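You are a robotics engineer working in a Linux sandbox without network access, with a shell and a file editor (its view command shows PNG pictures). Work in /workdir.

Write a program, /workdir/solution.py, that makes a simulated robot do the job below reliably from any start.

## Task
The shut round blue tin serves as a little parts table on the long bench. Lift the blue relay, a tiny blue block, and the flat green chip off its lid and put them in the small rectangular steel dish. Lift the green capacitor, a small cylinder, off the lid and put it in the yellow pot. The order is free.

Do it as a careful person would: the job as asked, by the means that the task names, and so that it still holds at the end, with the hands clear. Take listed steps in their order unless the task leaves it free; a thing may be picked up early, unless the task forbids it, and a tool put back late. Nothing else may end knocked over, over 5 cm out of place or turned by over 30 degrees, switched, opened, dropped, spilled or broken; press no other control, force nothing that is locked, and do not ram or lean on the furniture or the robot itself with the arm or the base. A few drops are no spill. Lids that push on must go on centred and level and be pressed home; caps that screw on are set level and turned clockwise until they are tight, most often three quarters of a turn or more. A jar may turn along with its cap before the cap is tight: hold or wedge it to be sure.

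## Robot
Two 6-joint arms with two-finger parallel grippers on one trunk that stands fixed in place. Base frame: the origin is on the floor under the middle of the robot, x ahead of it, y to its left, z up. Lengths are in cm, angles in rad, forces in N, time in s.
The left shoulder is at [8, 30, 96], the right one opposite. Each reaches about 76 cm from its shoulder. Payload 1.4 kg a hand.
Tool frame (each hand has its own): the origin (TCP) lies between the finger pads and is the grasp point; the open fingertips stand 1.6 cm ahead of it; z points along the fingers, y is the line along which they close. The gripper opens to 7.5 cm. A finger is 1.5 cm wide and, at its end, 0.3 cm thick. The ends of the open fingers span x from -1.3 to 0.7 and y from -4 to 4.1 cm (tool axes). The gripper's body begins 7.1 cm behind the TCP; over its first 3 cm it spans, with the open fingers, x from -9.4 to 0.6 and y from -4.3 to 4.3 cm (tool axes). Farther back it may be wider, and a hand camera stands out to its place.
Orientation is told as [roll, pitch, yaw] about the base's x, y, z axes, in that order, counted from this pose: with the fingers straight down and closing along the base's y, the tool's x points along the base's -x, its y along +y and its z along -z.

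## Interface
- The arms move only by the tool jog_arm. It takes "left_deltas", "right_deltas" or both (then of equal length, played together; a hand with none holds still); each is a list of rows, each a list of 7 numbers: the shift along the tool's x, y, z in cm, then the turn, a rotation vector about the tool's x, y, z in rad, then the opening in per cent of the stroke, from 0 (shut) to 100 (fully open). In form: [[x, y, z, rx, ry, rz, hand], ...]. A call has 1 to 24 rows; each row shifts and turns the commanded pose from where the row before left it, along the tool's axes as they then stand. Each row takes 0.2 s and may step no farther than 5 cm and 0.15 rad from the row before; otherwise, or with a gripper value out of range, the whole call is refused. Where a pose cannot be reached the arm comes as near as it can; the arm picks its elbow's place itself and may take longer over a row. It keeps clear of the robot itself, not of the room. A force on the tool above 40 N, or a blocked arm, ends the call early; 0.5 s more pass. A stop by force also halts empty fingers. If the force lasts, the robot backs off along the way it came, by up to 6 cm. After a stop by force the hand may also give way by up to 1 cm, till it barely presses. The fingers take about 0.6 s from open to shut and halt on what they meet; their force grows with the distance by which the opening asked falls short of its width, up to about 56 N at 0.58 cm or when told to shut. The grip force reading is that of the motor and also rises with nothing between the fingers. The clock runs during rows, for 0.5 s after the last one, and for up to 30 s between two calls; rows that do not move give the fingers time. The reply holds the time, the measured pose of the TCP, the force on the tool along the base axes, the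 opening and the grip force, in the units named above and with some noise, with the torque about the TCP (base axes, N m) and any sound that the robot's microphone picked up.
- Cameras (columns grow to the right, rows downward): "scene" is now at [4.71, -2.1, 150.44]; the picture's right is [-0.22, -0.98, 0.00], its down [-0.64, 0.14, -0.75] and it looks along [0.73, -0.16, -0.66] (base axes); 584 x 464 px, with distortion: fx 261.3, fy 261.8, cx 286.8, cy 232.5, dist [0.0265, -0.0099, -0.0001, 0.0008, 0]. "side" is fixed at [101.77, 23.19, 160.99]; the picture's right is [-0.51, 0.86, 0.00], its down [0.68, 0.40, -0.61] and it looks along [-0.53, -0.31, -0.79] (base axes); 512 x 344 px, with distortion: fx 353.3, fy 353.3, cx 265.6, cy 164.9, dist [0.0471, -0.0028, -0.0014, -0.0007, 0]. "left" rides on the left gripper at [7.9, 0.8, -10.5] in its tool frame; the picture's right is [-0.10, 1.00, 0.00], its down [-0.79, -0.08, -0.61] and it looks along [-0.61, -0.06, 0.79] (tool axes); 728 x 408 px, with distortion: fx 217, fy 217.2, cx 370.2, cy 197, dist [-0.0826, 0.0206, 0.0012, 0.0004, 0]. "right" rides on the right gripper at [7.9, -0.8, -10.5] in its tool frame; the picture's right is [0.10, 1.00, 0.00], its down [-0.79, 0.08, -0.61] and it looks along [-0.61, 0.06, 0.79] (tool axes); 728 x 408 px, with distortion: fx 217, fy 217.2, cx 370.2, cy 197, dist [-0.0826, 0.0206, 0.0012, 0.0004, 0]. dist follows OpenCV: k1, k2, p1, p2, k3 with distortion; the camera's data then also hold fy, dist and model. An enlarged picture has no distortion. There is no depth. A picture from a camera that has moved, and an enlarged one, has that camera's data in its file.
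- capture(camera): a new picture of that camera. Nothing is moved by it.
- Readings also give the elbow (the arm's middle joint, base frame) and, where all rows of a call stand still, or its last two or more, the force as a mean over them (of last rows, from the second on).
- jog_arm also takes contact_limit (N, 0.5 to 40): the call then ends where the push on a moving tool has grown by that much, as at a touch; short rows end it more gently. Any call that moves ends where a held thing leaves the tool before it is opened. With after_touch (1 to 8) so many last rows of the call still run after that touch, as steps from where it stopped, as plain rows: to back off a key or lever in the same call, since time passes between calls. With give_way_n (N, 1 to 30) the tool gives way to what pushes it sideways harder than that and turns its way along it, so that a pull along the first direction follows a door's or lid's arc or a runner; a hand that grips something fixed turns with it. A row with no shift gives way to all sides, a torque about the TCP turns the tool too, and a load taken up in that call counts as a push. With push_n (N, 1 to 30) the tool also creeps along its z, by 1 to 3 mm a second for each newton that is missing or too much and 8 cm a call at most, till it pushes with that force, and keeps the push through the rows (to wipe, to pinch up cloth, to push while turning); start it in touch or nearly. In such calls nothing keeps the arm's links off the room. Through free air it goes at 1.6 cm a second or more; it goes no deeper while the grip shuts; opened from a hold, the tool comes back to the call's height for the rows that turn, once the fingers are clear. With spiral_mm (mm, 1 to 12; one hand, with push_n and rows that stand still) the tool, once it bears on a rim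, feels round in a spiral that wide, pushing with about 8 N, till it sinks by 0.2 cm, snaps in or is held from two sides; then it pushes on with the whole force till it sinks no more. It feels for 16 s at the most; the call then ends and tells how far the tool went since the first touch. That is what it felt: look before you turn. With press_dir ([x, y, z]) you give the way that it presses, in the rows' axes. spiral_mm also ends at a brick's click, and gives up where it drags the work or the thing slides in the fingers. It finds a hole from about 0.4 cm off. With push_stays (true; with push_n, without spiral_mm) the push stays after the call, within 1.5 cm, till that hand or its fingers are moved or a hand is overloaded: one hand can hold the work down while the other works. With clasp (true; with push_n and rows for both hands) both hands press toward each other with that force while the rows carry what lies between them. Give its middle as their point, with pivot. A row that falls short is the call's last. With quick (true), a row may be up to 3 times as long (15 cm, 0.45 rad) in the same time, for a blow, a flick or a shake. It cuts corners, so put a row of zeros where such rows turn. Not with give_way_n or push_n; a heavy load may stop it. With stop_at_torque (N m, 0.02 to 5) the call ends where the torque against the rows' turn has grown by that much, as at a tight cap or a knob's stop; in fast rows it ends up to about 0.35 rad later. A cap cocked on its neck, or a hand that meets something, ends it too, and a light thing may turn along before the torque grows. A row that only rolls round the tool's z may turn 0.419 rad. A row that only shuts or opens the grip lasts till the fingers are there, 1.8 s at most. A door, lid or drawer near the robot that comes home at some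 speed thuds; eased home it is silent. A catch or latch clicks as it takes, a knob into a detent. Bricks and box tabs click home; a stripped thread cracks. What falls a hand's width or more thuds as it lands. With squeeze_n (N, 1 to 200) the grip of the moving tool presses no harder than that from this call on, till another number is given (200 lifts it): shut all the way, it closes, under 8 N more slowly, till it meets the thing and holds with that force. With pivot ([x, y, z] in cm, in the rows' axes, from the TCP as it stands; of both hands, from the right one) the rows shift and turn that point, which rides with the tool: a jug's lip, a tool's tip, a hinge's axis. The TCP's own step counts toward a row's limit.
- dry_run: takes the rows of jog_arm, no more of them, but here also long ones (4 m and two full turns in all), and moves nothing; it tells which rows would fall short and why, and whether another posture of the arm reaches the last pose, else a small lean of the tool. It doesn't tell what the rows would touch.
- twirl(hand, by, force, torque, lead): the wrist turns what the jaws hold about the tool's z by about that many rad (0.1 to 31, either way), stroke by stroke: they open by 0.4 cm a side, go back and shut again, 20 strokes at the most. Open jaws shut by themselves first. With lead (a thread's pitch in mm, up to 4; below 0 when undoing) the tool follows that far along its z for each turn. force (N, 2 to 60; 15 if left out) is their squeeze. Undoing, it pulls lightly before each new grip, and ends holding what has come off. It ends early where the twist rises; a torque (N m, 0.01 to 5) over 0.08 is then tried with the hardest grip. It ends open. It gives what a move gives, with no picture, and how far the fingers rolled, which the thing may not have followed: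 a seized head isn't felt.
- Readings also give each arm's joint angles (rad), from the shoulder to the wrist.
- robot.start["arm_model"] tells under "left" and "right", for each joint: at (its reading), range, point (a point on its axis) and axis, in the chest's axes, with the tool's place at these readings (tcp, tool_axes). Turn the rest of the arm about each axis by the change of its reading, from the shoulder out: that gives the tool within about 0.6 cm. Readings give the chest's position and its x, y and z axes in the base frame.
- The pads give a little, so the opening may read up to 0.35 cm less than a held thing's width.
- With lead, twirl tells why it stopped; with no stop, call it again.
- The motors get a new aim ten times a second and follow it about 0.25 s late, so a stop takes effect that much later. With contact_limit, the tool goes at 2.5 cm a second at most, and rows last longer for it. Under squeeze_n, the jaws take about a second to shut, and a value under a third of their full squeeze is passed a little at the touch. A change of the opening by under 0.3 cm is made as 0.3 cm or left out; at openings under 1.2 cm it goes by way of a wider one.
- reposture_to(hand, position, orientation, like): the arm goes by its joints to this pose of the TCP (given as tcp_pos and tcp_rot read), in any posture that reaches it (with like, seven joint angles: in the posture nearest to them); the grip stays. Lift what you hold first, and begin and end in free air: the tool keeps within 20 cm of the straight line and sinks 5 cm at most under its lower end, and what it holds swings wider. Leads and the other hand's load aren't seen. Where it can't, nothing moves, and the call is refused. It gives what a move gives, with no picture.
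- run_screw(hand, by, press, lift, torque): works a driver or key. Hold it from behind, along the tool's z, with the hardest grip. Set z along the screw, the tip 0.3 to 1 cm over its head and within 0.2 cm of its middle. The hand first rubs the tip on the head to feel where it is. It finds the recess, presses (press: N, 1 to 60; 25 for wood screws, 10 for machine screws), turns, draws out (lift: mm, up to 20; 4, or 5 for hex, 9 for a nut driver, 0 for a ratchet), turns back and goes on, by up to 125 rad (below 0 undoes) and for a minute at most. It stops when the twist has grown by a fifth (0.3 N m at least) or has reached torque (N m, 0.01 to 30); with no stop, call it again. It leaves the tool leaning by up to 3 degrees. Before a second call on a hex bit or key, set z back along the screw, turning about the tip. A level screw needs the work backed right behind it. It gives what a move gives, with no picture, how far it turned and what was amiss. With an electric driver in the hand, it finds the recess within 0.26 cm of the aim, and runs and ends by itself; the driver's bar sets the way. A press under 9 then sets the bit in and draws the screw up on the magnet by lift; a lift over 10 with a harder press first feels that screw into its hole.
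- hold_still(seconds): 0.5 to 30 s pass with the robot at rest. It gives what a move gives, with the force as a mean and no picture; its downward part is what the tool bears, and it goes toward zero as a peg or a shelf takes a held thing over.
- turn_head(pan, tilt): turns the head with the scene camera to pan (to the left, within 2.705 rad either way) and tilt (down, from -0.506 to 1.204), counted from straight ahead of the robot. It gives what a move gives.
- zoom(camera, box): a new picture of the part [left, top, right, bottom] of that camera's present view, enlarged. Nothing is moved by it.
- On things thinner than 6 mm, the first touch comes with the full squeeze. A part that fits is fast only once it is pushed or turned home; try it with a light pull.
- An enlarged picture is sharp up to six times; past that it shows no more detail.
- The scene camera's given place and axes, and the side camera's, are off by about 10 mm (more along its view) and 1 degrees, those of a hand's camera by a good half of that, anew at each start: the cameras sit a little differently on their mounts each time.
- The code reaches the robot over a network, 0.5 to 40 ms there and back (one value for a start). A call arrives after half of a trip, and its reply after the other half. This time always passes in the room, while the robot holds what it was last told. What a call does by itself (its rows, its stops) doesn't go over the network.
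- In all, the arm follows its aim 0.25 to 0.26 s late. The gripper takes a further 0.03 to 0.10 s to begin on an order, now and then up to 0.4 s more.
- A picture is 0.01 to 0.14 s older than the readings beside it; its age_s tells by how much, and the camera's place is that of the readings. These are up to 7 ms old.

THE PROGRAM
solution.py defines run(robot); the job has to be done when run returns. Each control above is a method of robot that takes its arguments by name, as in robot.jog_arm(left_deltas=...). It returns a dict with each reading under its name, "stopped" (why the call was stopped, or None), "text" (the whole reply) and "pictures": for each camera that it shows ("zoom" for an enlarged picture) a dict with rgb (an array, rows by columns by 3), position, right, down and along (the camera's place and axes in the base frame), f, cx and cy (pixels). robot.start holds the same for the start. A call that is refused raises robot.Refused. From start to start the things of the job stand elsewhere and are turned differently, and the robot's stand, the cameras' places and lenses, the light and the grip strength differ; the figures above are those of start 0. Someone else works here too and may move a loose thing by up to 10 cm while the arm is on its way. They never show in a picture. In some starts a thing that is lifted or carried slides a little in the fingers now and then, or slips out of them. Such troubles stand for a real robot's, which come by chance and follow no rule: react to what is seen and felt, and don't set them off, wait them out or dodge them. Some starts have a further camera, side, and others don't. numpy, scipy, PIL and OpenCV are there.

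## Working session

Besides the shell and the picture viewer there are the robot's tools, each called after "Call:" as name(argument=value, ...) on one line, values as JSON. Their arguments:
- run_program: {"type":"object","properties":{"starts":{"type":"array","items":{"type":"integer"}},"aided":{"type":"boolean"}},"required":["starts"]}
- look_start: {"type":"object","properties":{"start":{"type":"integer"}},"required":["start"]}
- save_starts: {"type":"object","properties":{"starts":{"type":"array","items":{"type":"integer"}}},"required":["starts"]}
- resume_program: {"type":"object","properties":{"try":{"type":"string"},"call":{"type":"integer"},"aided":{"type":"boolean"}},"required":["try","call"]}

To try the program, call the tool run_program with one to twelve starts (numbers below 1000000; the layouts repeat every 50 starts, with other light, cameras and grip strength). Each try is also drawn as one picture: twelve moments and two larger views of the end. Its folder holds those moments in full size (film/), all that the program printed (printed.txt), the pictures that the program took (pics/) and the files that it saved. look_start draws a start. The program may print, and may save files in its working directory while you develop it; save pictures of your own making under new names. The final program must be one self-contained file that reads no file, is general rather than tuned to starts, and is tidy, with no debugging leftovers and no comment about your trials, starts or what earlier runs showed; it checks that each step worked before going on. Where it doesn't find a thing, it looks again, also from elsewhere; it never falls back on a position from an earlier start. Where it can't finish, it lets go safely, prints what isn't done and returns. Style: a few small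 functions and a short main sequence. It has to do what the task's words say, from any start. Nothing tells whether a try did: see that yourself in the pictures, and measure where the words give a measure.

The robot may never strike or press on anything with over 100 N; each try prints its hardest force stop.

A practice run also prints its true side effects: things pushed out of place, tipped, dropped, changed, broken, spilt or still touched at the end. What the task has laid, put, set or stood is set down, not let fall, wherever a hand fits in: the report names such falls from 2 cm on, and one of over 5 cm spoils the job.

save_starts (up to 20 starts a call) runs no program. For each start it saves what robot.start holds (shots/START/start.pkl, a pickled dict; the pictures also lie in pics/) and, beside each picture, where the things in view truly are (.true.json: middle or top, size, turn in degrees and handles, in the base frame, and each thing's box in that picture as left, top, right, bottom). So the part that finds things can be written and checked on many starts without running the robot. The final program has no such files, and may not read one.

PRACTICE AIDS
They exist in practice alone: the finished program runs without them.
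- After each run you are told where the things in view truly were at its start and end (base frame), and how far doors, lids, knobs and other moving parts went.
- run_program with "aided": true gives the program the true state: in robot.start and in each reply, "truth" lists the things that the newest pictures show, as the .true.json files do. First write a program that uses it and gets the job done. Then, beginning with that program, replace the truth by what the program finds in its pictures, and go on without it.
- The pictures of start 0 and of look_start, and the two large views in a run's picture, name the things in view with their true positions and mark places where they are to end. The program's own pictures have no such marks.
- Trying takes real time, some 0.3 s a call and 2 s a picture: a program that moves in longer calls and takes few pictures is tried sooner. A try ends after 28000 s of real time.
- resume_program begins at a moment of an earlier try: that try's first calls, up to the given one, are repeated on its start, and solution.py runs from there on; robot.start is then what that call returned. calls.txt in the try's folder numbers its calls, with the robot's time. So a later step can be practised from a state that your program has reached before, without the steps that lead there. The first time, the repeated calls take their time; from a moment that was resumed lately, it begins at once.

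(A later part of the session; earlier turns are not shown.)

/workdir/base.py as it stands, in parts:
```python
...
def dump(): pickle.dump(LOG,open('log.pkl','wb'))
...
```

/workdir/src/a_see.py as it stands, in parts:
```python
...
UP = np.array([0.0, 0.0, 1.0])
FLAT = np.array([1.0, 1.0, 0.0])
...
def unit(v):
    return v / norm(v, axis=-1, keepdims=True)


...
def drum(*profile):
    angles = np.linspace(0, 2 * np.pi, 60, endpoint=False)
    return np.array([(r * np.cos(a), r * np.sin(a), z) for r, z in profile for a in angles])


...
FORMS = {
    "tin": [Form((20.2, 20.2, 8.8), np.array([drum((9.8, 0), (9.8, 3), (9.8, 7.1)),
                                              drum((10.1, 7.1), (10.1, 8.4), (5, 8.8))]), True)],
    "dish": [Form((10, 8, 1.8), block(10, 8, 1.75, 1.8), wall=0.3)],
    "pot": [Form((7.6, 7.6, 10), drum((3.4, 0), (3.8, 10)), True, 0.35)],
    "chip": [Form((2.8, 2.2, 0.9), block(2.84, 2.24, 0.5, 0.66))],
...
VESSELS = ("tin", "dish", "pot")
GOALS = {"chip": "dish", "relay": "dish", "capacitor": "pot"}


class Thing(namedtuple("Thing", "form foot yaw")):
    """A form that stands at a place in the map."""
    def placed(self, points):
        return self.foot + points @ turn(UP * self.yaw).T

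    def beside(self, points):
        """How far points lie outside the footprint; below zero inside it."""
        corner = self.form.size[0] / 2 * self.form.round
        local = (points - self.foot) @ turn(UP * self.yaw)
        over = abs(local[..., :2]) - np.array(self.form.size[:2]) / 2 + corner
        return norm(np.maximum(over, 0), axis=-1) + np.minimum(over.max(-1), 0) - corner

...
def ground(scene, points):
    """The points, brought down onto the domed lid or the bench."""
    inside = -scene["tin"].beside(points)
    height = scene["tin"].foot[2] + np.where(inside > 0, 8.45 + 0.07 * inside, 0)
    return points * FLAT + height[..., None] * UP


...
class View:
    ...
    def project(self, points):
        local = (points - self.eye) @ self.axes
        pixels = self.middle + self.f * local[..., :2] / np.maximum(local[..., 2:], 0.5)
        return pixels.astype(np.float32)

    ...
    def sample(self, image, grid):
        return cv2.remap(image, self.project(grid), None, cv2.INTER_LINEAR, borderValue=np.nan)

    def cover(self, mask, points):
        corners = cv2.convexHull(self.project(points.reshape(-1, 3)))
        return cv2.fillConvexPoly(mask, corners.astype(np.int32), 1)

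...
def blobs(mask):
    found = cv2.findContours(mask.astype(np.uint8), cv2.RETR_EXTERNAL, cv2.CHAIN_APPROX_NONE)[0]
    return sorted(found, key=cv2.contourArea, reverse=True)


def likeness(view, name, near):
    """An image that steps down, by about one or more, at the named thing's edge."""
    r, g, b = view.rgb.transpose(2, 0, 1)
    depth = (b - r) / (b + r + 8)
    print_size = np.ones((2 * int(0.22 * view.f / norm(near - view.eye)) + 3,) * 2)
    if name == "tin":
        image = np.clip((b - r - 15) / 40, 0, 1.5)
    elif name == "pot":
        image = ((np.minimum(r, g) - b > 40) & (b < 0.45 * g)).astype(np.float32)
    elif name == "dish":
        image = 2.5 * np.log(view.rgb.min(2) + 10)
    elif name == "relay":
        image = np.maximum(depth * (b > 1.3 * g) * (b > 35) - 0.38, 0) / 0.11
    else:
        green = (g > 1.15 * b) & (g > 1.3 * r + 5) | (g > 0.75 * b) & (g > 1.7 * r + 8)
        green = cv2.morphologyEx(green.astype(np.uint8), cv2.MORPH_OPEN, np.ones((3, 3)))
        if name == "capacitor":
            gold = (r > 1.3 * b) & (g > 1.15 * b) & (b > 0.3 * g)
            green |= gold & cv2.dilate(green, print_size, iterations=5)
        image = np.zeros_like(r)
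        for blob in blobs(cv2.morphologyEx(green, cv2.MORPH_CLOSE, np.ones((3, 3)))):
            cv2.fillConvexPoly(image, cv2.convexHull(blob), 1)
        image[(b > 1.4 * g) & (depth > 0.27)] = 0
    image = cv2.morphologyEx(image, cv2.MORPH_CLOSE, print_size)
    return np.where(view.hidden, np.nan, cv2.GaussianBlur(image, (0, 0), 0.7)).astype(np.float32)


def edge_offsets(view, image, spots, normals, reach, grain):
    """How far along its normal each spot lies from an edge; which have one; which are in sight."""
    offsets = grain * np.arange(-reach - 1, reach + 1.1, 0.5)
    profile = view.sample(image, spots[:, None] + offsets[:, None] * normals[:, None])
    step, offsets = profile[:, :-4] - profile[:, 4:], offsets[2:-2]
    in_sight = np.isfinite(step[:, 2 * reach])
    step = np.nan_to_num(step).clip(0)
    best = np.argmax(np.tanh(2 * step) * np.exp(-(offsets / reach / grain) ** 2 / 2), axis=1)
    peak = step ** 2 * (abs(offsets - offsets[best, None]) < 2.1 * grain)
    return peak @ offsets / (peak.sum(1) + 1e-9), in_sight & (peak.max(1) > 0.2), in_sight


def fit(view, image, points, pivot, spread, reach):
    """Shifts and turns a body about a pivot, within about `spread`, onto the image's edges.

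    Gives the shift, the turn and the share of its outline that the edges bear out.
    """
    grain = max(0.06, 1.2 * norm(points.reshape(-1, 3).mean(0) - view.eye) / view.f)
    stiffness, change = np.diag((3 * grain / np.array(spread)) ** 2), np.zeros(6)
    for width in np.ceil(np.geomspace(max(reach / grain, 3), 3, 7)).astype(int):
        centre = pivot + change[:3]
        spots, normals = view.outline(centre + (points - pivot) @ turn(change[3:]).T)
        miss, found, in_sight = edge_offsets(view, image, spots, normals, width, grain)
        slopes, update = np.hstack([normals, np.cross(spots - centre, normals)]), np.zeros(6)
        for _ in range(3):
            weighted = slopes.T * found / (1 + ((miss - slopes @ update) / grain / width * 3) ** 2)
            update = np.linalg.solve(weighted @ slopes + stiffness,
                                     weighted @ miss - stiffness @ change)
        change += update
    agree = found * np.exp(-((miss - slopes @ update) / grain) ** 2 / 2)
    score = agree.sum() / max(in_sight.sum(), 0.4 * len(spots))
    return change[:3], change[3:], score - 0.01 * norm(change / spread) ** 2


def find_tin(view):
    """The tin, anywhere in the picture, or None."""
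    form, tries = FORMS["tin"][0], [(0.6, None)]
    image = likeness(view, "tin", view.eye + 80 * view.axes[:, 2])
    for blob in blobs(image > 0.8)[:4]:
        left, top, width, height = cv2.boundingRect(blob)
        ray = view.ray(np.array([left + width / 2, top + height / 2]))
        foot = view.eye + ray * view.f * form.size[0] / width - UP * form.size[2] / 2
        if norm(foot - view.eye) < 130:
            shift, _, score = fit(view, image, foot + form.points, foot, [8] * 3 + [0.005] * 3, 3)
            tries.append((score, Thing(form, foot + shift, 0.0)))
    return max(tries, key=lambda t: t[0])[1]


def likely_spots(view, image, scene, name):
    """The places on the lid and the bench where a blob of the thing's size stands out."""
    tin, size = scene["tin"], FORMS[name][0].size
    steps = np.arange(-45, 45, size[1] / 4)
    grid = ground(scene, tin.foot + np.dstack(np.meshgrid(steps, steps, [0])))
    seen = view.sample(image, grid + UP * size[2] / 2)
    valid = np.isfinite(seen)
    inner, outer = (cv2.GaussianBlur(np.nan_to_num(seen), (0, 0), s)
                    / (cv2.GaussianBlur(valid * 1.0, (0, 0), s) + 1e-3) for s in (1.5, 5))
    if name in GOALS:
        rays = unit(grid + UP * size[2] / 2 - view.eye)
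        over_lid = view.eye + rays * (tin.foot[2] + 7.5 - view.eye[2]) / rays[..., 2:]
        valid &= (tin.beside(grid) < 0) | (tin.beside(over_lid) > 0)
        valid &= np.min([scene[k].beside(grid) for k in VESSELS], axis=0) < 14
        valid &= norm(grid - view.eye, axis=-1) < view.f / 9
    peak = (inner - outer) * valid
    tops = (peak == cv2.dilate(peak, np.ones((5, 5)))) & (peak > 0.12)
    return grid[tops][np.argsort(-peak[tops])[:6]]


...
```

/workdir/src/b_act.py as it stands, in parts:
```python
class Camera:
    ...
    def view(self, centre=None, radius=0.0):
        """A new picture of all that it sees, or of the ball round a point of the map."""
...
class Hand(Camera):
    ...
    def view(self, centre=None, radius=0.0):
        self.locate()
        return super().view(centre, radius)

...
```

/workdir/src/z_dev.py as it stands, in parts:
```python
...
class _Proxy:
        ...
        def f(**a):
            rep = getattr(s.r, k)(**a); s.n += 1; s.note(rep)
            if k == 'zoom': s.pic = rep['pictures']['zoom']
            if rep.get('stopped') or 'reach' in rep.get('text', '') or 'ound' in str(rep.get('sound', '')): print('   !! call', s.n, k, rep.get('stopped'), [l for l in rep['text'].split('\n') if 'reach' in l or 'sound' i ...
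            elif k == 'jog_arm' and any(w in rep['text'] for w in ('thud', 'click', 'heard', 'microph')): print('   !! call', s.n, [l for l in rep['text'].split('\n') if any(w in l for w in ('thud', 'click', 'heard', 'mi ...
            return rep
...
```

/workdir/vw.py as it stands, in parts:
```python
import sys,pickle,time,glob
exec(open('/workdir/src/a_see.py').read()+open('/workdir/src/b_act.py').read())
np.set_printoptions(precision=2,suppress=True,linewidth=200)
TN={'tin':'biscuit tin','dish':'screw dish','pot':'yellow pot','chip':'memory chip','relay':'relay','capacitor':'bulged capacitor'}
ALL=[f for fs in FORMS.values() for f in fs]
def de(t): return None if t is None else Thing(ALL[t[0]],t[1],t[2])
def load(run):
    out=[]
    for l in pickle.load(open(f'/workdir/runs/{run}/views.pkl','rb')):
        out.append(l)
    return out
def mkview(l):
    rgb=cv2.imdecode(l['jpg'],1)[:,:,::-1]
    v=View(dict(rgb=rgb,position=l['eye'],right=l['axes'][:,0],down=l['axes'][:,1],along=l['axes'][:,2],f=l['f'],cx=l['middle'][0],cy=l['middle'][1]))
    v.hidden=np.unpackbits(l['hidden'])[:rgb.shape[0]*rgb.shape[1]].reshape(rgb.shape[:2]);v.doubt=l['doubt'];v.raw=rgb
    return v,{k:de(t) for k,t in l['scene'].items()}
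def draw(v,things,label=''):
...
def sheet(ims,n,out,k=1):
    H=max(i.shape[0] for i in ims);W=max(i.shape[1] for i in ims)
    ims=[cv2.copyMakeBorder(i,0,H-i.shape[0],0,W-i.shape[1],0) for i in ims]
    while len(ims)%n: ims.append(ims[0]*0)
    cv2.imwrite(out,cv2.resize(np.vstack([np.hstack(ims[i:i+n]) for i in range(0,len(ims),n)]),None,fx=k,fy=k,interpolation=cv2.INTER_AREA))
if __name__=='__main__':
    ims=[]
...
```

View /workdir/v/a.png

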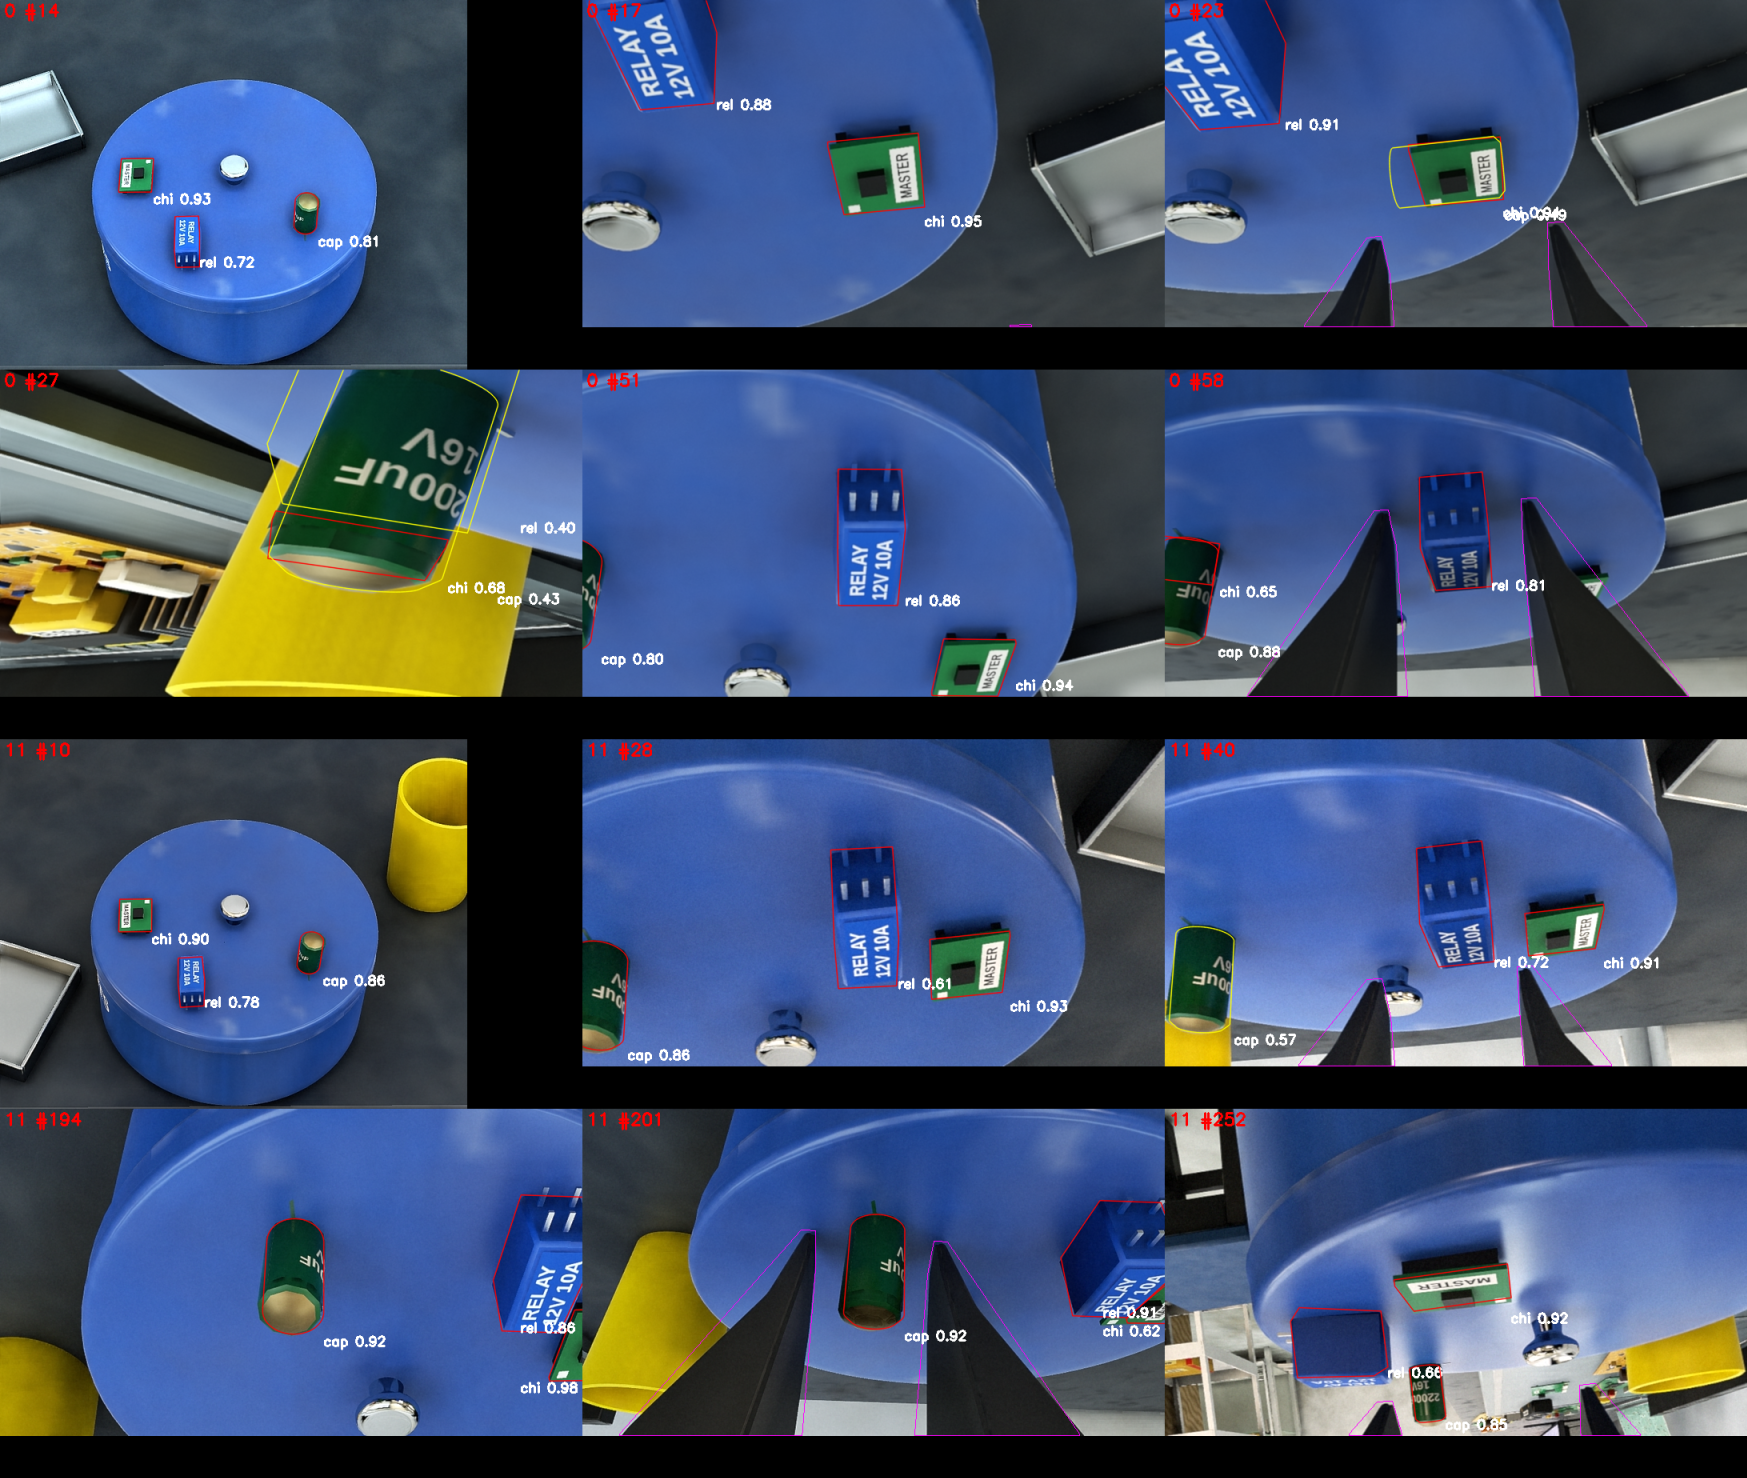

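```bash
cd /workdir && cat > t8.py <<'E'
exec(open('vw.py').read().split("if __name__")[0])
import matplotlib; matplotlib.use('Agg'); import matplotlib.pyplot as plt
def true_foot(l,sc,name):
    t=l['truth'].get(TN[name]); tin=l['truth'][TN['tin']]
    if not t: return None
    c=np.array(t['centre'])-np.array(tin['centre'])
    return sc['tin'].foot+c+UP*4.2
rows=[]
for run in ('009_start0','009_start11'):
  for l in load(run):
    v=None
    for name in ('chip','capacitor'):
        if name not in l['fits'] or l['fits'][name][0]<0.8: continue
        if v is None: v,sc=mkview(l)
        t=de(l['fits'][name][1]); c=true_foot(l,sc,name)
        if norm((t.foot-c)*FLAT)>1: continue
        m=v.cover(np.zeros_like(v.hidden),t.placed(t.form.points))>0
        r,g,b=v.rgb.transpose(2,0,1)
        green = (g > 1.15 * b) & (g > 1.3 * r + 5) | (g > 0.75 * b) & (g > 1.7 * r + 8)
        lid=(b>r+40)&(b>g+20)
        if (m&green).sum()<10 or lid.sum()<100: continue
        med=np.median(v.rgb[m&green],0); L=np.median(v.rgb[lid],0)
        rows.append((name=='chip',*med,*L,l['f'],l['eye'][2]))
R=np.array(rows); np.save('v/col.npy',R)
fig,ax=plt.subplots(1,3,figsize=(15,5))
for k,c in ((1,'g'),(0,'r')):
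    S=R[R[:,0]==k]
    ax[0].scatter(S[:,1]/S[:,2],S[:,2]/S[:,6],c=c,s=S[:,7]/50); ax[1].scatter(S[:,1]/S[:,2],S[:,3]/S[:,2],c=c,s=S[:,7]/50); ax[2].scatter(S[:,2],S[:,1],c=c,s=S[:,7]/50)
ax[0].set_xlabel('r/g');ax[0].set_ylabel('g/lid b');ax[1].set_ylabel('b/g')
plt.tight_layout();plt.savefig('v/a.png',dpi=80)
E
python t8.py
```

```text
Traceback (most recent call last):
  File "/workdir/t8.py", line 2, in <module>
    import matplotlib; matplotlib.use('Agg'); import matplotlib.pyplot as plt
    ^^^^^^^^^^^^^^^^^
ModuleNotFoundError: No module named 'matplotlib'
```

View /workdir/v/a.png

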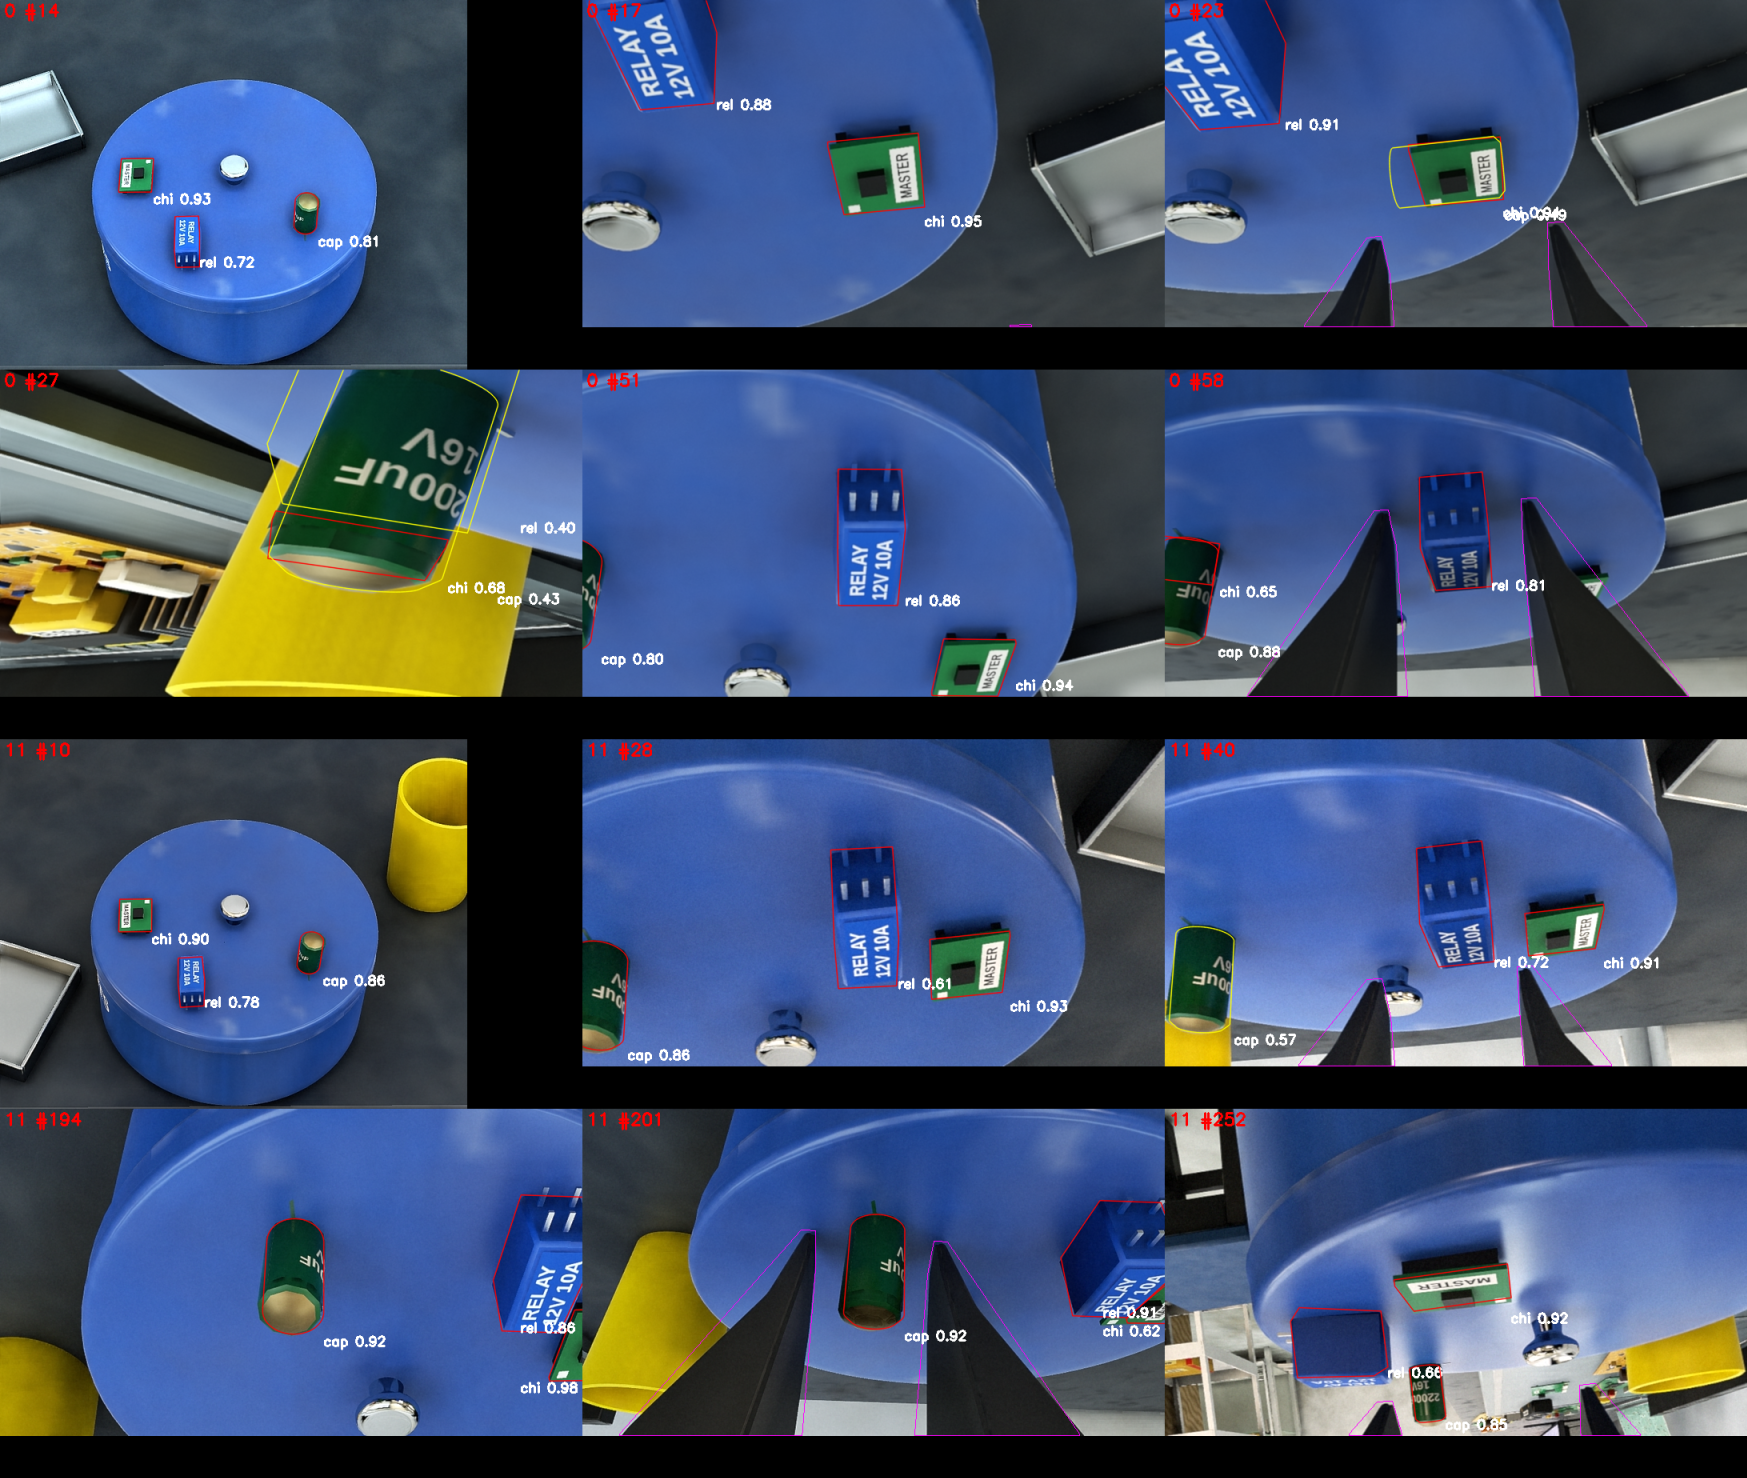

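```bash
cd /workdir && sed -i '/matplotlib/d;/^fig,/,$d' t8.py && cat >> t8.py <<'E'
for k in (1,0):
  for cam,sel in (('head',R[:,8]>140),('hand',R[:,8]<140)):
    S=R[(R[:,0]==k)&sel]
    q=lambda x:np.percentile(x,[0,5,25,50,75,95,100])
    print('chip' if k else 'cap',cam,len(S),'\n r/g',q(S[:,1]/S[:,2]),'\n g/lidb',q(S[:,2]/S[:,6]),'\n b/g',q(S[:,3]/S[:,2]),'\n g',q(S[:,2]))
E
python t8.py; sed -n 1,60p t4.py; ls runs/008_start0; ls runs/008_start0/pics | wc -l
```

```text
chip head 40 
 r/g [0.29 0.29 0.29 0.31 0.36 0.36 0.37] 
 g/lidb [0.67 0.67 0.68 0.68 0.71 0.72 0.73] 
 b/g [0.58 0.58 0.59 0.62 0.63 0.64 0.65] 
 g [122.33 122.82 123.68 152.03 152.55 154.77 155.71]
chip hand 91 
 r/g [0.3  0.31 0.33 0.37 0.42 0.58 0.66] 
 g/lidb [0.49 0.61 0.69 0.73 0.76 0.87 1.25] 
 b/g [0.55 0.55 0.56 0.57 0.61 0.71 0.78] 
 g [ 61.17  90.82 110.03 119.9  127.37 154.13 170.15]
cap head 10 
 r/g [0.1  0.11 0.11 0.12 0.15 0.16 0.16] 
 g/lidb [0.27 0.27 0.28 0.29 0.31 0.31 0.31] 
 b/g [0.68 0.68 0.69 0.7  0.78 0.8  0.81] 
 g [48.68 48.7  49.76 53.82 59.21 61.27 61.43]
cap hand 68 
 r/g [0.09 0.11 0.12 0.14 0.17 0.22 0.31] 
 g/lidb [0.24 0.26 0.29 0.3  0.32 0.35 0.39] 
 b/g [0.47 0.58 0.62 0.64 0.67 0.72 0.75] 
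 g [33.62 40.98 45.55 49.38 51.92 58.36 68.96]
from t3 import *
def finger(gap,sign):
    pts=[]
    for z,back,thick in((1.6,-0.6,0.3),(-0.7,-2.8,0.6),(-5.5,-9.4,2.4)):
        pts+=[(x-0.6,sign*(gap/2+y),z-1.6) for x in(0.6,back) for y in(0,thick)]
    return np.array(pts)
def tipoff(L,side):
    best=None
    for g in('7.0','1.5'):
        e=L[f'{side}_tips{g}'];v=View(e['pictures']['zoom']);a=apexes(v);p,R=e['read']
        if len(a)!=2: continue
        r=[v.ray(x) for x in a]
        d,res=np.linalg.lstsq(np.c_[-r[0],r[1]],R[:,1]*(e['gap']+0.3),rcond=None)[:2]
        o=R.T@(v.eye+(d[0]*r[0]+d[1]*r[1])/2-p)
        if np.sqrt(res[0])<0.2 and norm(o)<3: return o
def handviews(s,tags=None):
    LL=pickle.load(open(f'runs/008_start{s}/log.pkl','rb'));L=dict(LL)
    T={t['name']:t for t in L['start']['truth']}
    tin=Thing(FORMS['tin'][0],np.r_[T['biscuit tin']['centre'][:2],78],0.)
    off={sd:tipoff(L,sd) for sd in('left','right')}
    st={sd:[np.zeros(3),np.eye(3)] for sd in off}
    for tag,e in LL:
        for t in e.get('truth',[]): T[t['name']]=t
        if 'read' not in e or 'tips' in tag or off[e['side']] is None: continue
        sd=e['side'];p,R=e['read'];v=View(e['pictures']['zoom']);eye,axes=v.eye-R@off[sd]-p,v.axes
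        def place():
            d,Q=st[sd];v.eye=p+d+Q@eye;v.axes=Q@axes
        place()
        for sg in(-1,1): v.cover(v.hidden,p+st[sd][0]+finger(e['gap'],sg)@(st[sd][1]@R).T)
        v.hidden=cv2.dilate(v.hidden,np.ones((7,7)))
        info=None
        if tag.endswith('_all'):
            t,w,sc=fit(v,likeness(v,'tin',tin.foot),tin.placed(tin.form.points),p+st[sd][0],[1.5,1.5,1.5,.06,.06,.001],4)
            if sc>0.4: st[sd]=[st[sd][0]-turn(w).T@t,turn(w).T@st[sd][1]]
            place();info=(sc,st[sd][0].copy(),np.degrees(Rotation.from_matrix(st[sd][1]).as_rotvec()))
        yield tag,v,{'tin':tin,'dish':tin,'pot':tin},dict(T),info
if __name__=='__main__':
  ims=[]
  for s in map(int,sys.argv[1:]):
    for tag,v,scene,T,info in handviews(s):
        res={}
        if info: print(s,tag.ljust(24),'level %.2f'%info[0],info[1],info[2]);res['tin']=(info[0],scene['tin'])
        for n in TN:
            if TN[n] in tag:
                sc,t=res[n]=find(v,scene,n);tr=T[TN[n]]
                if t is None: print('     ',n,None);continue
                c=np.array(tr['centre'])-scene['tin'].foot;f=t.foot-scene['tin'].foot
                print('     ',n.ljust(10),'%.2f'%sc,t.form.size,'dr %.2f dang %.1f dz %.2f'%(norm(f[:2])-norm(c[:2]),np.degrees(np.angle(complex(*f[:2])/complex(*c[:2]))),(t.foot-ground(scene,t.foot))[2]),'yaw %.1f'%((np.degrees(t.yaw)-tr['yaw']+90)%180-90))
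        if '1' in tag: ims.append(draw(v,res))
  sheet(ims[:12],3,'v/a.png',0.9)
calls.txt
film
film.png
log.pkl
pics
printed.txt
solution.py
62
```

```bash
cd /workdir && grep -h -E "touch|grip" runs/009_start0/printed.txt | head -40 | cut -c1-150; echo; cat runs/009_start*/printed.txt | grep -o "lag \[[^]]*\] shift" | tr -d '[]a-z' | python -c "
import sys,numpy as np
a=np.loadtxt(sys.stdin);print(np.percentile(a,[0,5,25,50,75,90,95,100],axis=0).round(2))"; grep -n -B3 -A8 "left the tool" runs/009_start11/printed.txt | cut -c1-260 | tail -30
```

```text
      touch: tip-plan [ 0.22 -0.02  0.26] lag [ 0.13 -0.14  1.23] F [2.3, -1.0, 3.3]
      touch: tip-plan [ 0.24 -0.03  0.19] lag [ 0.15 -0.15  1.66] F [2.1, -0.6, 8.9]
      touch: tip-plan [ 0.03 -0.12  0.2 ] lag [ 0.06 -0.19  1.54] F [2.8, -2.1, 6.5]
      touch: tip-plan [ 0.08 -0.1   0.16] lag [ 0.1  -0.17  2.  ] F [1.4, -2.4, 9.0]
   #59 grip 0.00 -> gap 1.56 force 15.3 tip [48.16  3.79 86.14]
      touch: tip-plan [ 0.19 -0.15 -0.2 ] lag [ 0.17 -0.27  0.89] F [0.1, -2.3, 3.0]
      touch: tip-plan [ 0.2  -0.16 -0.23] lag [ 0.18 -0.28  1.36] F [4.3, -3.7, 6.7]
   #75 grip 2.36 -> gap 2.36 force 0.1 tip [47.89  6.03 86.16]
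      touch: tip-plan [ 0.09 -0.18  0.23] lag [ 0.16 -0.36  1.22] F [-6.5, 4.0, 1.1]
      touch: tip-plan [ 0.12 -0.14  0.23] lag [ 0.19 -0.31  1.72] F [-0.4, -0.5, 4.1]
      touch: tip-plan [ 0.08 -0.    0.06] lag [0.01 0.24 1.12] F [1.5, 1.5, 4.0]
      touch: tip-plan [0.08 0.01 0.03] lag [0.01 0.25 1.59] F [2.3, 3.0, 6.2]
   #113 grip 0.00 -> gap 1.46 force 15.0 tip [50.76 -3.21 85.78]
   #121 grip 2.26 -> gap 2.25 force 0.1 tip [ 67.16 -24.08  86.27]
      touch: tip-plan [ 0.07 -0.09  0.28] lag [ 0.03 -0.38  1.52] F [3.7, -3.5, 8.5]
      touch: tip-plan [ 0.09 -0.06  0.26] lag [ 0.04 -0.35  1.99] F [1.9, -1.9, 7.9]
   #147 grip 0.00 -> gap 1.56 force 16.4 tip [48.08  5.49 86.12]
      touch: tip-plan [ 0.17 -0.01  0.16] lag [ 0.11 -0.32  0.87] F [-0.3, -0.3, 1.3]
      touch: tip-plan [ 0.1   0.02 -0.22] lag [ 0.03 -0.29  0.99] F [0.1, -1.3, 3.1]
      touch: tip-plan [ 0.12  0.02 -0.24] lag [ 0.06 -0.29  1.47] F [2.7, -1.8, 5.9]
   #163 grip 2.36 -> gap 2.35 force 0.1 tip [47.97  6.28 86.14]
      touch: tip-plan [ 0.09 -0.03  0.2 ] lag [ 0.15 -0.43  1.56] F [4.2, -3.0, 6.3]
      touch: tip-plan [ 0.19 -0.12  0.19] lag [ 0.25 -0.52  2.05] F [2.2, -1.3, 6.2]
   #207 grip 0.00 -> gap 2.13 force 14.0 tip [54.12  7.51 86.09]
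      touch: tip-plan [-0.   -0.2  -0.19] lag [-0.04 -0.32  0.88] F [-8.8, 6.6, -0.9]
      touch: tip-plan [ 0.02 -0.17 -0.19] lag [-0.02 -0.3   1.38] F [-3.1, 2.3, 2.5]
   #223 grip 2.93 -> gap 2.93 force 0.0 tip [47.67  1.1  86.28]
      touch: tip-plan [0.12 0.02 0.57] lag [ 0.04 -0.28  1.81] F [6.0, -2.9, 7.1]
      touch: tip-plan [ 0.13 -0.03  0.49] lag [ 0.05 -0.33  2.23] F [3.6, -2.4, 10.0]
      touch: tip-plan [ 0.12 -0.04  0.47] lag [ 0.05 -0.35  2.71] F [3.0, -2.3, 9.9]
      touch: tip-plan [ 0.11 -0.02  0.42] lag [ 0.04 -0.33  3.16] F [1.8, -1.8, 11.8]
   #269 grip 0.00 -> gap 1.56 force 15.4 tip [48.24  5.91 86.11]
      touch: tip-plan [ 0.08  0.04 -0.21] lag [ 0.03 -0.32  0.95] F [0.8, -0.6, 3.3]
      touch: tip-plan [ 0.16 -0.   -0.3 ] lag [ 0.1  -0.36  1.36] F [2.4, -1.9, 6.1]
   #284 grip 2.36 -> gap 2.36 force 0.1 tip [48.18  6.27 86.12]
      touch: tip-plan [-0.01  0.01  0.05] lag [ 0.03 -0.23  1.29] F [1.2, -2.2, 5.8]
      touch: tip-plan [0.   0.01 0.01] lag [ 0.04 -0.23  1.75] F [3.7, -3.9, 8.5]
   #328 grip 0.00 -> gap 2.12 force 14.0 tip [47.66  1.08 86.02]
      touch: tip-plan [ 0.05 -0.03 -0.21] lag [ 0.13 -0.06  0.77] F [-0.1, 0.1, 3.0]
      touch: tip-plan [ 0.05 -0.08 -0.19] lag [ 0.13 -0.11  1.3 ] F [4.1, -4.4, 6.0]

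[[-0.45 -0.62 -0.96]
 [-0.26 -0.42 -0.66]
 [-0.07 -0.24  0.23]
 [ 0.01 -0.1   0.55]
 [ 0.11  0.04  0.81]
 [ 0.2   0.17  1.15]
 [ 0.26  0.25  1.75]
 [ 0.39  0.36  3.16]]
306- home_in right tin
307-      plan [50.83 -9.34 89.52] head 0 tilt 26 open 2.0 room 2.24 slack 8.4 (0.2s)
308-      TRUTH bulged capacitor [65.6, -20.6, 90.9] -> [53.9, -7.5, 2.6] yaw -42.0 tilt 104 [2.6, 1.5, 2.8]
309:   !! call 361 jog_arm stopped in row 12 (right hand): the held thing left the tool; the commanded pose is now the measured one []
310:capacitor: stopped in row 12 (right hand): the held thing left the tool; the commanded pose is now the measured one
311-      TRUTH bulged capacitor [53.9, -7.5, 2.6] -> [63.5, 10.2, 0.8] yaw -153.0 tilt 90 [2.6, 1.5, 2.8]
312-#371 SURVEY tin [56.4  -4.39 80.47] 0 h8.8; dish [53.91 12.68 80.51] 159 h1.8; pot [ 67.25 -20.62  80.51] 0 h10; chip [52.93  1.54 89.23] 6 h0.9; relay [48.73 -1.8  89.04] 3 h2.7; capacitor [53.37  1.37 89.16] 95 h1.5 [ dis 0.99 pot 0.89 | chi 0.85 rel 0.8
313-Not done: chip, relay, capacitor
314-cpu 137 s, calls 371
```

```bash
cd /workdir && cp -r src src_009 && python - <<'E'
s=open('src/a_see.py').read()
s=s.replace('''GOALS = {"chip": "dish", "relay": "dish", "capacitor": "pot"}
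''','''GOALS = {"chip": "dish", "relay": "dish", "capacitor": "pot"}
# The share of its outline that a picture has to bear out. The relay is nearly the lid's colour.
GOOD_FIT = {"tin": 0.6, "dish": 0.75, "pot": 0.7, "chip": 0.7, "relay": 0.55, "capacitor": 0.65}
''')
a=s.index('def likeness');b=s.index('def edge_offsets')
s=s[:a]+'''def green_part(view, pale, print_size):
    """The pale green chip or the dark green capacitor with its golden top, filled in."""
    r, g, b = view.rgb.transpose(2, 0, 1)
    green = (g > 1.15 * b) & (g > 1.3 * r + 5) | (g > 0.75 * b) & (g > 1.7 * r + 8)
    green = cv2.morphologyEx(np.uint8(green), cv2.MORPH_OPEN, np.ones((3, 3)))
    tone = cv2.GaussianBlur(green * np.sign(r - 20), (0, 0), len(print_size))
    green &= (tone > 0) == pale
    if not pale:
        gold = (r > 1.3 * b) & (g > 1.15 * b) & (b > 0.3 * g)
        green |= gold & cv2.dilate(green, print_size, iterations=5)
    image = np.zeros_like(r)
    for blob in blobs(cv2.morphologyEx(green, cv2.MORPH_CLOSE, np.ones((3, 3)))):
        cv2.fillConvexPoly(image, cv2.convexHull(blob), 1)
    return image


def likeness(view, name, near):
    """An image that steps down, by about one or more, at the edge of the named thing."""
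    r, g, b = view.rgb.transpose(2, 0, 1)
    blueness = (b - r) / (b + r + 8)
    print_size = np.ones((2 * int(0.22 * view.f / norm(near - view.eye)) + 3,) * 2)
    if name == "tin":
        image = np.clip((b - r - 15) / 40, 0, 1.5)
    elif name == "pot":
        image = np.float32((np.minimum(r, g) - b > 40) & (b < 0.45 * g))
    elif name == "dish":
        image = 2.5 * np.log(view.rgb.min(2) + 10)
    elif name == "relay":
        image = np.maximum(blueness * (b > 1.3 * g) * (b > 35) - 0.38, 0) / 0.11
    else:
        image = green_part(view, name == "chip", print_size) * ((b < 1.4 * g) | (blueness < 0.27))
    image = cv2.morphologyEx(image, cv2.MORPH_CLOSE, print_size)
    return np.where(view.hidden, np.nan, cv2.GaussianBlur(image, (0, 0), 0.7)).astype(np.float32)


'''+s[b:]
s=s.replace("def fit(view, image, points, pivot, spread, reach):","def fit(view, image, points, pivot, spread, reach, least=0.4):")
s=s.replace('''    Gives the shift, the turn and the share of its outline that the edges bear out.
''','''    Gives the shift, the turn and the share of its outline that the edges bear out. Of the
    outline, what is in sight counts, but no less than the share `least`.
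''')
s=s.replace("max(in_sight.sum(), 0.4 * len(spots))","max(in_sight.sum(), least * len(spots))")
s=s.replace('''FORMS["tin"][0], [(0.6, None)]''','''FORMS["tin"][0], [(GOOD_FIT["tin"], None)]''')
a=s.index('def likely_spots')
s=s[:a]+'''def clues(view, scene, name, near):
    """The likeness of a thing on the bench, and the places where a blob of its size stands out."""
    tin, size, image = scene["tin"], FORMS[name][0].size, likeness(view, name, near)
    if name == "relay":     # the tin's shaded wall is as deep a blue
        wall = view.cover(np.zeros_like(view.hidden), tin.placed(drum((10.1, -0.3), (10.4, 8.4))))
        image[wall > view.cover(np.zeros_like(wall), tin.placed(drum((9.9, 8.5))))] = np.nan
    steps = np.arange(-45, 45, size[1] / 4)
    grid = ground(scene, tin.foot + np.dstack(np.meshgrid(steps, steps, [0])))
    seen = view.sample(image, grid + UP * size[2] / 2)
    valid = np.isfinite(seen)
    inner, outer = (cv2.GaussianBlur(np.nan_to_num(seen), (0, 0), s)
                    / (cv2.GaussianBlur(valid * 1.0, (0, 0), s) + 1e-3) for s in (1.5, 5))
    if name in GOALS:
        rays = unit(grid + UP * size[2] / 2 - view.eye)
        over_lid = view.eye + rays * (tin.foot[2] + 7.5 - view.eye[2]) / rays[..., 2:]
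        valid &= (tin.beside(grid) < 0) | (tin.beside(over_lid) > 0)
        valid &= np.min([scene[k].beside(grid) for k in VESSELS], axis=0) < 14
    peak = (inner - outer) * valid
    tops = (peak == cv2.dilate(peak, np.ones((5, 5)))) & (peak > 0.12)
    return image, list(grid[tops][np.argsort(-peak[tops])[:4]])


def find(view, scene, name, spot):
    """How well the named thing fits the picture at or round a spot, and where it rests."""
    (image, feet), width = clues(view, scene, name, spot), FORMS[name][0].size[1]
    tries = []
    for foot, (rank, form) in product([spot, *feet], enumerate(FORMS[name])):
        for yaw in [0] if form.round else np.arange(0, 3, np.pi / 6):
            spread = [width, width, view.doubt, 0.05, 0.05, 0.001 if form.round else 0.5]
            shift, twist, score = fit(view, image, Thing(form, foot, yaw).placed(form.points), foot,
                                      spread, 0.45 * width, 0.75 if name in GOALS else 0.4)
            if abs(ground(scene, foot + shift) - foot)[2] < 1:
                tries.append((score - 0.08 * (rank > 0), score, Thing(form, foot + shift, yaw + twist[2])))
    return max(tries, key=lambda t: t[0], default=(0, 0, None))[1:]
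'''
open('src/a_see.py','w').write(s)
E
cat > t9.py <<'E'
exec(open('vw.py').read().split("if __name__")[0])
from multiprocessing import Pool
def true_foot(l,sc,name):
    t=l['truth'].get(TN[name]); tin=l['truth'][TN['tin']]
    if not t: return None
    c=np.array(t['centre'])-np.array(tin['centre'])
    return ground(sc,sc['tin'].foot+c)
def job(a):
    run,i=a; l=LL[run][i]; v,sc=mkview(l); out=[]
    for name in l['fits']:
        if name not in GOALS or 'pot' not in sc: continue
        c=true_foot(l,sc,name)
        p=v.project(c+UP*0.7); inside=(p>25).all() and (p<np.array(v.rgb.shape[1::-1])-25).all() and (c-v.eye)@v.axes[:,2]>0
        s,t=find(v,sc,name,c+np.array([0.5,-0.5,0]))
        e=norm((t.foot-c)*FLAT) if t else 99
        out.append((run,l['n'],name,inside,s,e,t.form.size[2] if t else 0,l['f']/norm(c-v.eye),(t.form.size,t.foot,t.yaw) if t else None))
    return out
runs=sys.argv[1:]
LL={r:load(r) for r in runs}
with Pool(2) as P: res=sum(P.map(job,[(r,i) for r in runs for i,l in enumerate(LL[r]) if l['f']>300]),[])
pickle.dump(res,open('v/res.pkl','wb'))
for name in GOALS:
    R=[r for r in res if r[2]==name]
    T=[r for r in R if r[3] and r[5]<1.2]; F=[r for r in R if r[5]>=1.2]
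    print(name,'true',len(T),np.percentile([r[4] for r in T],[0,5,10,25,50,90]))
    print('  low true:',[(r[0][9:],r[1],round(r[4],2)) for r in T if r[4]<GOOD_FIT[name]])
    print('  false accepted:',[(r[0][9:],r[1],round(r[4],2),round(r[5],1)) for r in F if r[4]>GOOD_FIT[name]-0.05])
    print('  missed:',[(r[0][9:],r[1]) for r in F if r[3]])
    print('  other form:',[(r[0][9:],r[1],r[6]) for r in T if r[6]!=FORMS[name][0].size[2] and r[4]>GOOD_FIT[name]])
E
time python t9.py 009_start0 009_start11
```

```text
chip true 131 [0.   0.64 0.71 0.85 0.92 0.95]
  low true: [('0', 58, np.float64(0.0)), ('0', 146, np.float64(0.66)), ('11', 37, np.float64(0.69)), ('11', 44, np.float64(0.67)), ('11', 53, np.float64(0.7)), ('11', 62, np.float64(0.62)), ('11', 101, np.float64(0.08)), ('11', 156, np.float64(0.7)), ('11', 176, np.float64(0.63)), ('11', 233, np.float64(0.47)), ('11', 255, np.float64(0.63)), ('11', 267, np.float64(0.64)), ('11', 320, np.float64(0.58))]
  false accepted: [('11', 91, np.float64(0.8), np.float64(1.3)), ('11', 258, np.float64(0.88), np.float64(1.7)), ('11', 270, np.float64(0.94), np.float64(1.4))]
  missed: [('11', 91), ('11', 150), ('11', 258), ('11', 270)]
  other form: []
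relay true 122 [0.6  0.64 0.66 0.73 0.81 0.89]
  low true: []
  false accepted: [('0', 39, np.float64(0.51), np.float64(8.1)), ('11', 79, np.float64(0.69), np.float64(1.2)), ('11', 82, np.float64(0.64), np.float64(3.8)), ('11', 101, np.float64(0.71), np.float64(4.6)), ('11', 176, np.float64(0.65), np.float64(4.0)), ('11', 258, np.float64(0.63), np.float64(4.8)), ('11', 267, np.float64(0.62), np.float64(1.3)), ('11', 270, np.float64(0.67), np.float64(4.5))]
  missed: [('11', 79), ('11', 82), ('11', 101), ('11', 176), ('11', 258), ('11', 267), ('11', 270)]
  other form: [('0', 80, 2.7), ('0', 168, 2.7), ('0', 228, 2.7), ('0', 350, 2.7), ('0', 360, 2.7), ('0', 361, 2.7), ('0', 393, 2.7), ('0', 404, 2.7), ('0', 415, 2.7), ('11', 310, 2.7), ('11', 366, 2.7)]
capacitor true 102 [0.   0.   0.   0.   0.68 0.92]
  low true: [('0', 27, np.float64(0.48)), ('0', 42, np.float64(0.62)), ('0', 90, np.float64(0.56)), ('0', 129, np.float64(0.0)), ('0', 132, np.float64(0.0)), ('0', 171, np.float64(0.0)), ('0', 174, np.float64(0.0)), ('0', 179, np.float64(0.0)), ('0', 182, np.float64(0.0)), ('0', 188, np.float64(0.0)), ('0', 191, np.float64(0.0)), ('0', 231, np.float64(0.0)), ('0', 234, np.float64(0.0)), ('0', 242, np.float64(0.0)), ('0', 248, np.float64(0.0)), ('0', 251, np.float64(0.0)), ('0', 292, np.float64(0.0)), ('0', 295, np.float64(0.0)), ('0', 303, np.float64(0.0)), ('0', 309, np.float64(0.0)), ('0', 312, np.float64(0.0)), ('0', 352, np.float64(0.0)), ('0', 363, np.float64(0.0)), ('0', 395, np.float64(0.0)), ('0', 406, np.float64(0.0)), ('0', 417, np.float64(0.0)), ('11', 16, np.float64(0.55)), ('11', 19, np.float64(0.48)), ('11', 34, np.float64(0.45)), ('11', 40, np.float64(0.55)), ('11', 44, np.float64(0.59)), ('11', 50, np.float64(0.51)), ('11', 56, np.float64(0.51)), ('11', 71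, np.float64(0.44)), ('11', 88, np.float64(0.61)), ('11', 91, np.float64(0.6)), ('11', 94, np.float64(0.46)), ('11', 97, np.float64(0.62)), ('11', 165, np.float64(0.61)), ('11', 176, np.float64(0.0)), ('11', 185, np.float64(0.51)), ('11', 320, np.float64(0.5)), ('11', 332, np.float64(0.61)), ('11', 366, np.float64(0.0)), ('11', 367, np.float64(0.0)), ('11', 368, np.float64(0.0)), ('11', 370, np.float64(0.0)), ('11', 371, np.float64(0.0))]
  false accepted: [('11', 82, np.float64(0.61), np.float64(4.4)), ('11', 255, np.float64(0.75), np.float64(1.6)), ('11', 258, np.float64(0.75), np.float64(2.1)), ('11', 267, np.float64(0.8), np.float64(1.3)), ('11', 270, np.float64(0.73), np.float64(1.5))]
  missed: [('0', 239), ('0', 300), ('11', 62), ('11', 82), ('11', 255), ('11', 258), ('11', 267), ('11', 270)]
  other form: [('11', 65, 1.5), ('11', 252, 1.5), ('11', 264, 1.5)]
real	1m3.823s
user	2m1.739s
sys	0m1.953s
```

```bash
cd /workdir && cat > vr.py <<'E'
exec(open('vw.py').read().split("if __name__")[0])
res=pickle.load(open('v/res.pkl','rb')); ims=[]
for a in sys.argv[1:]:
    if 'start' in a: L=load(a);run=a;continue
    l=[l for l in L if l['n']==int(a)][0]; v,sc=mkview(l)
    th={r[2]:(r[4],Thing([f for f in ALL if f.size==r[8][0]][0],*r[8][1:])) for r in res if r[0]==run and r[1]==int(a) and r[8]}
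    ims.append(draw(v,th,run.split('start')[1]+' #'+a))
sheet(ims,3 if len(ims)>4 else 2,'/workdir/v/a.png',0.75 if len(ims)>4 else 1)
E
python vr.py 009_start11 37 44 62 233 320 82 101 258 270 150 56 009_start0 146
```

```text
(no output)
```

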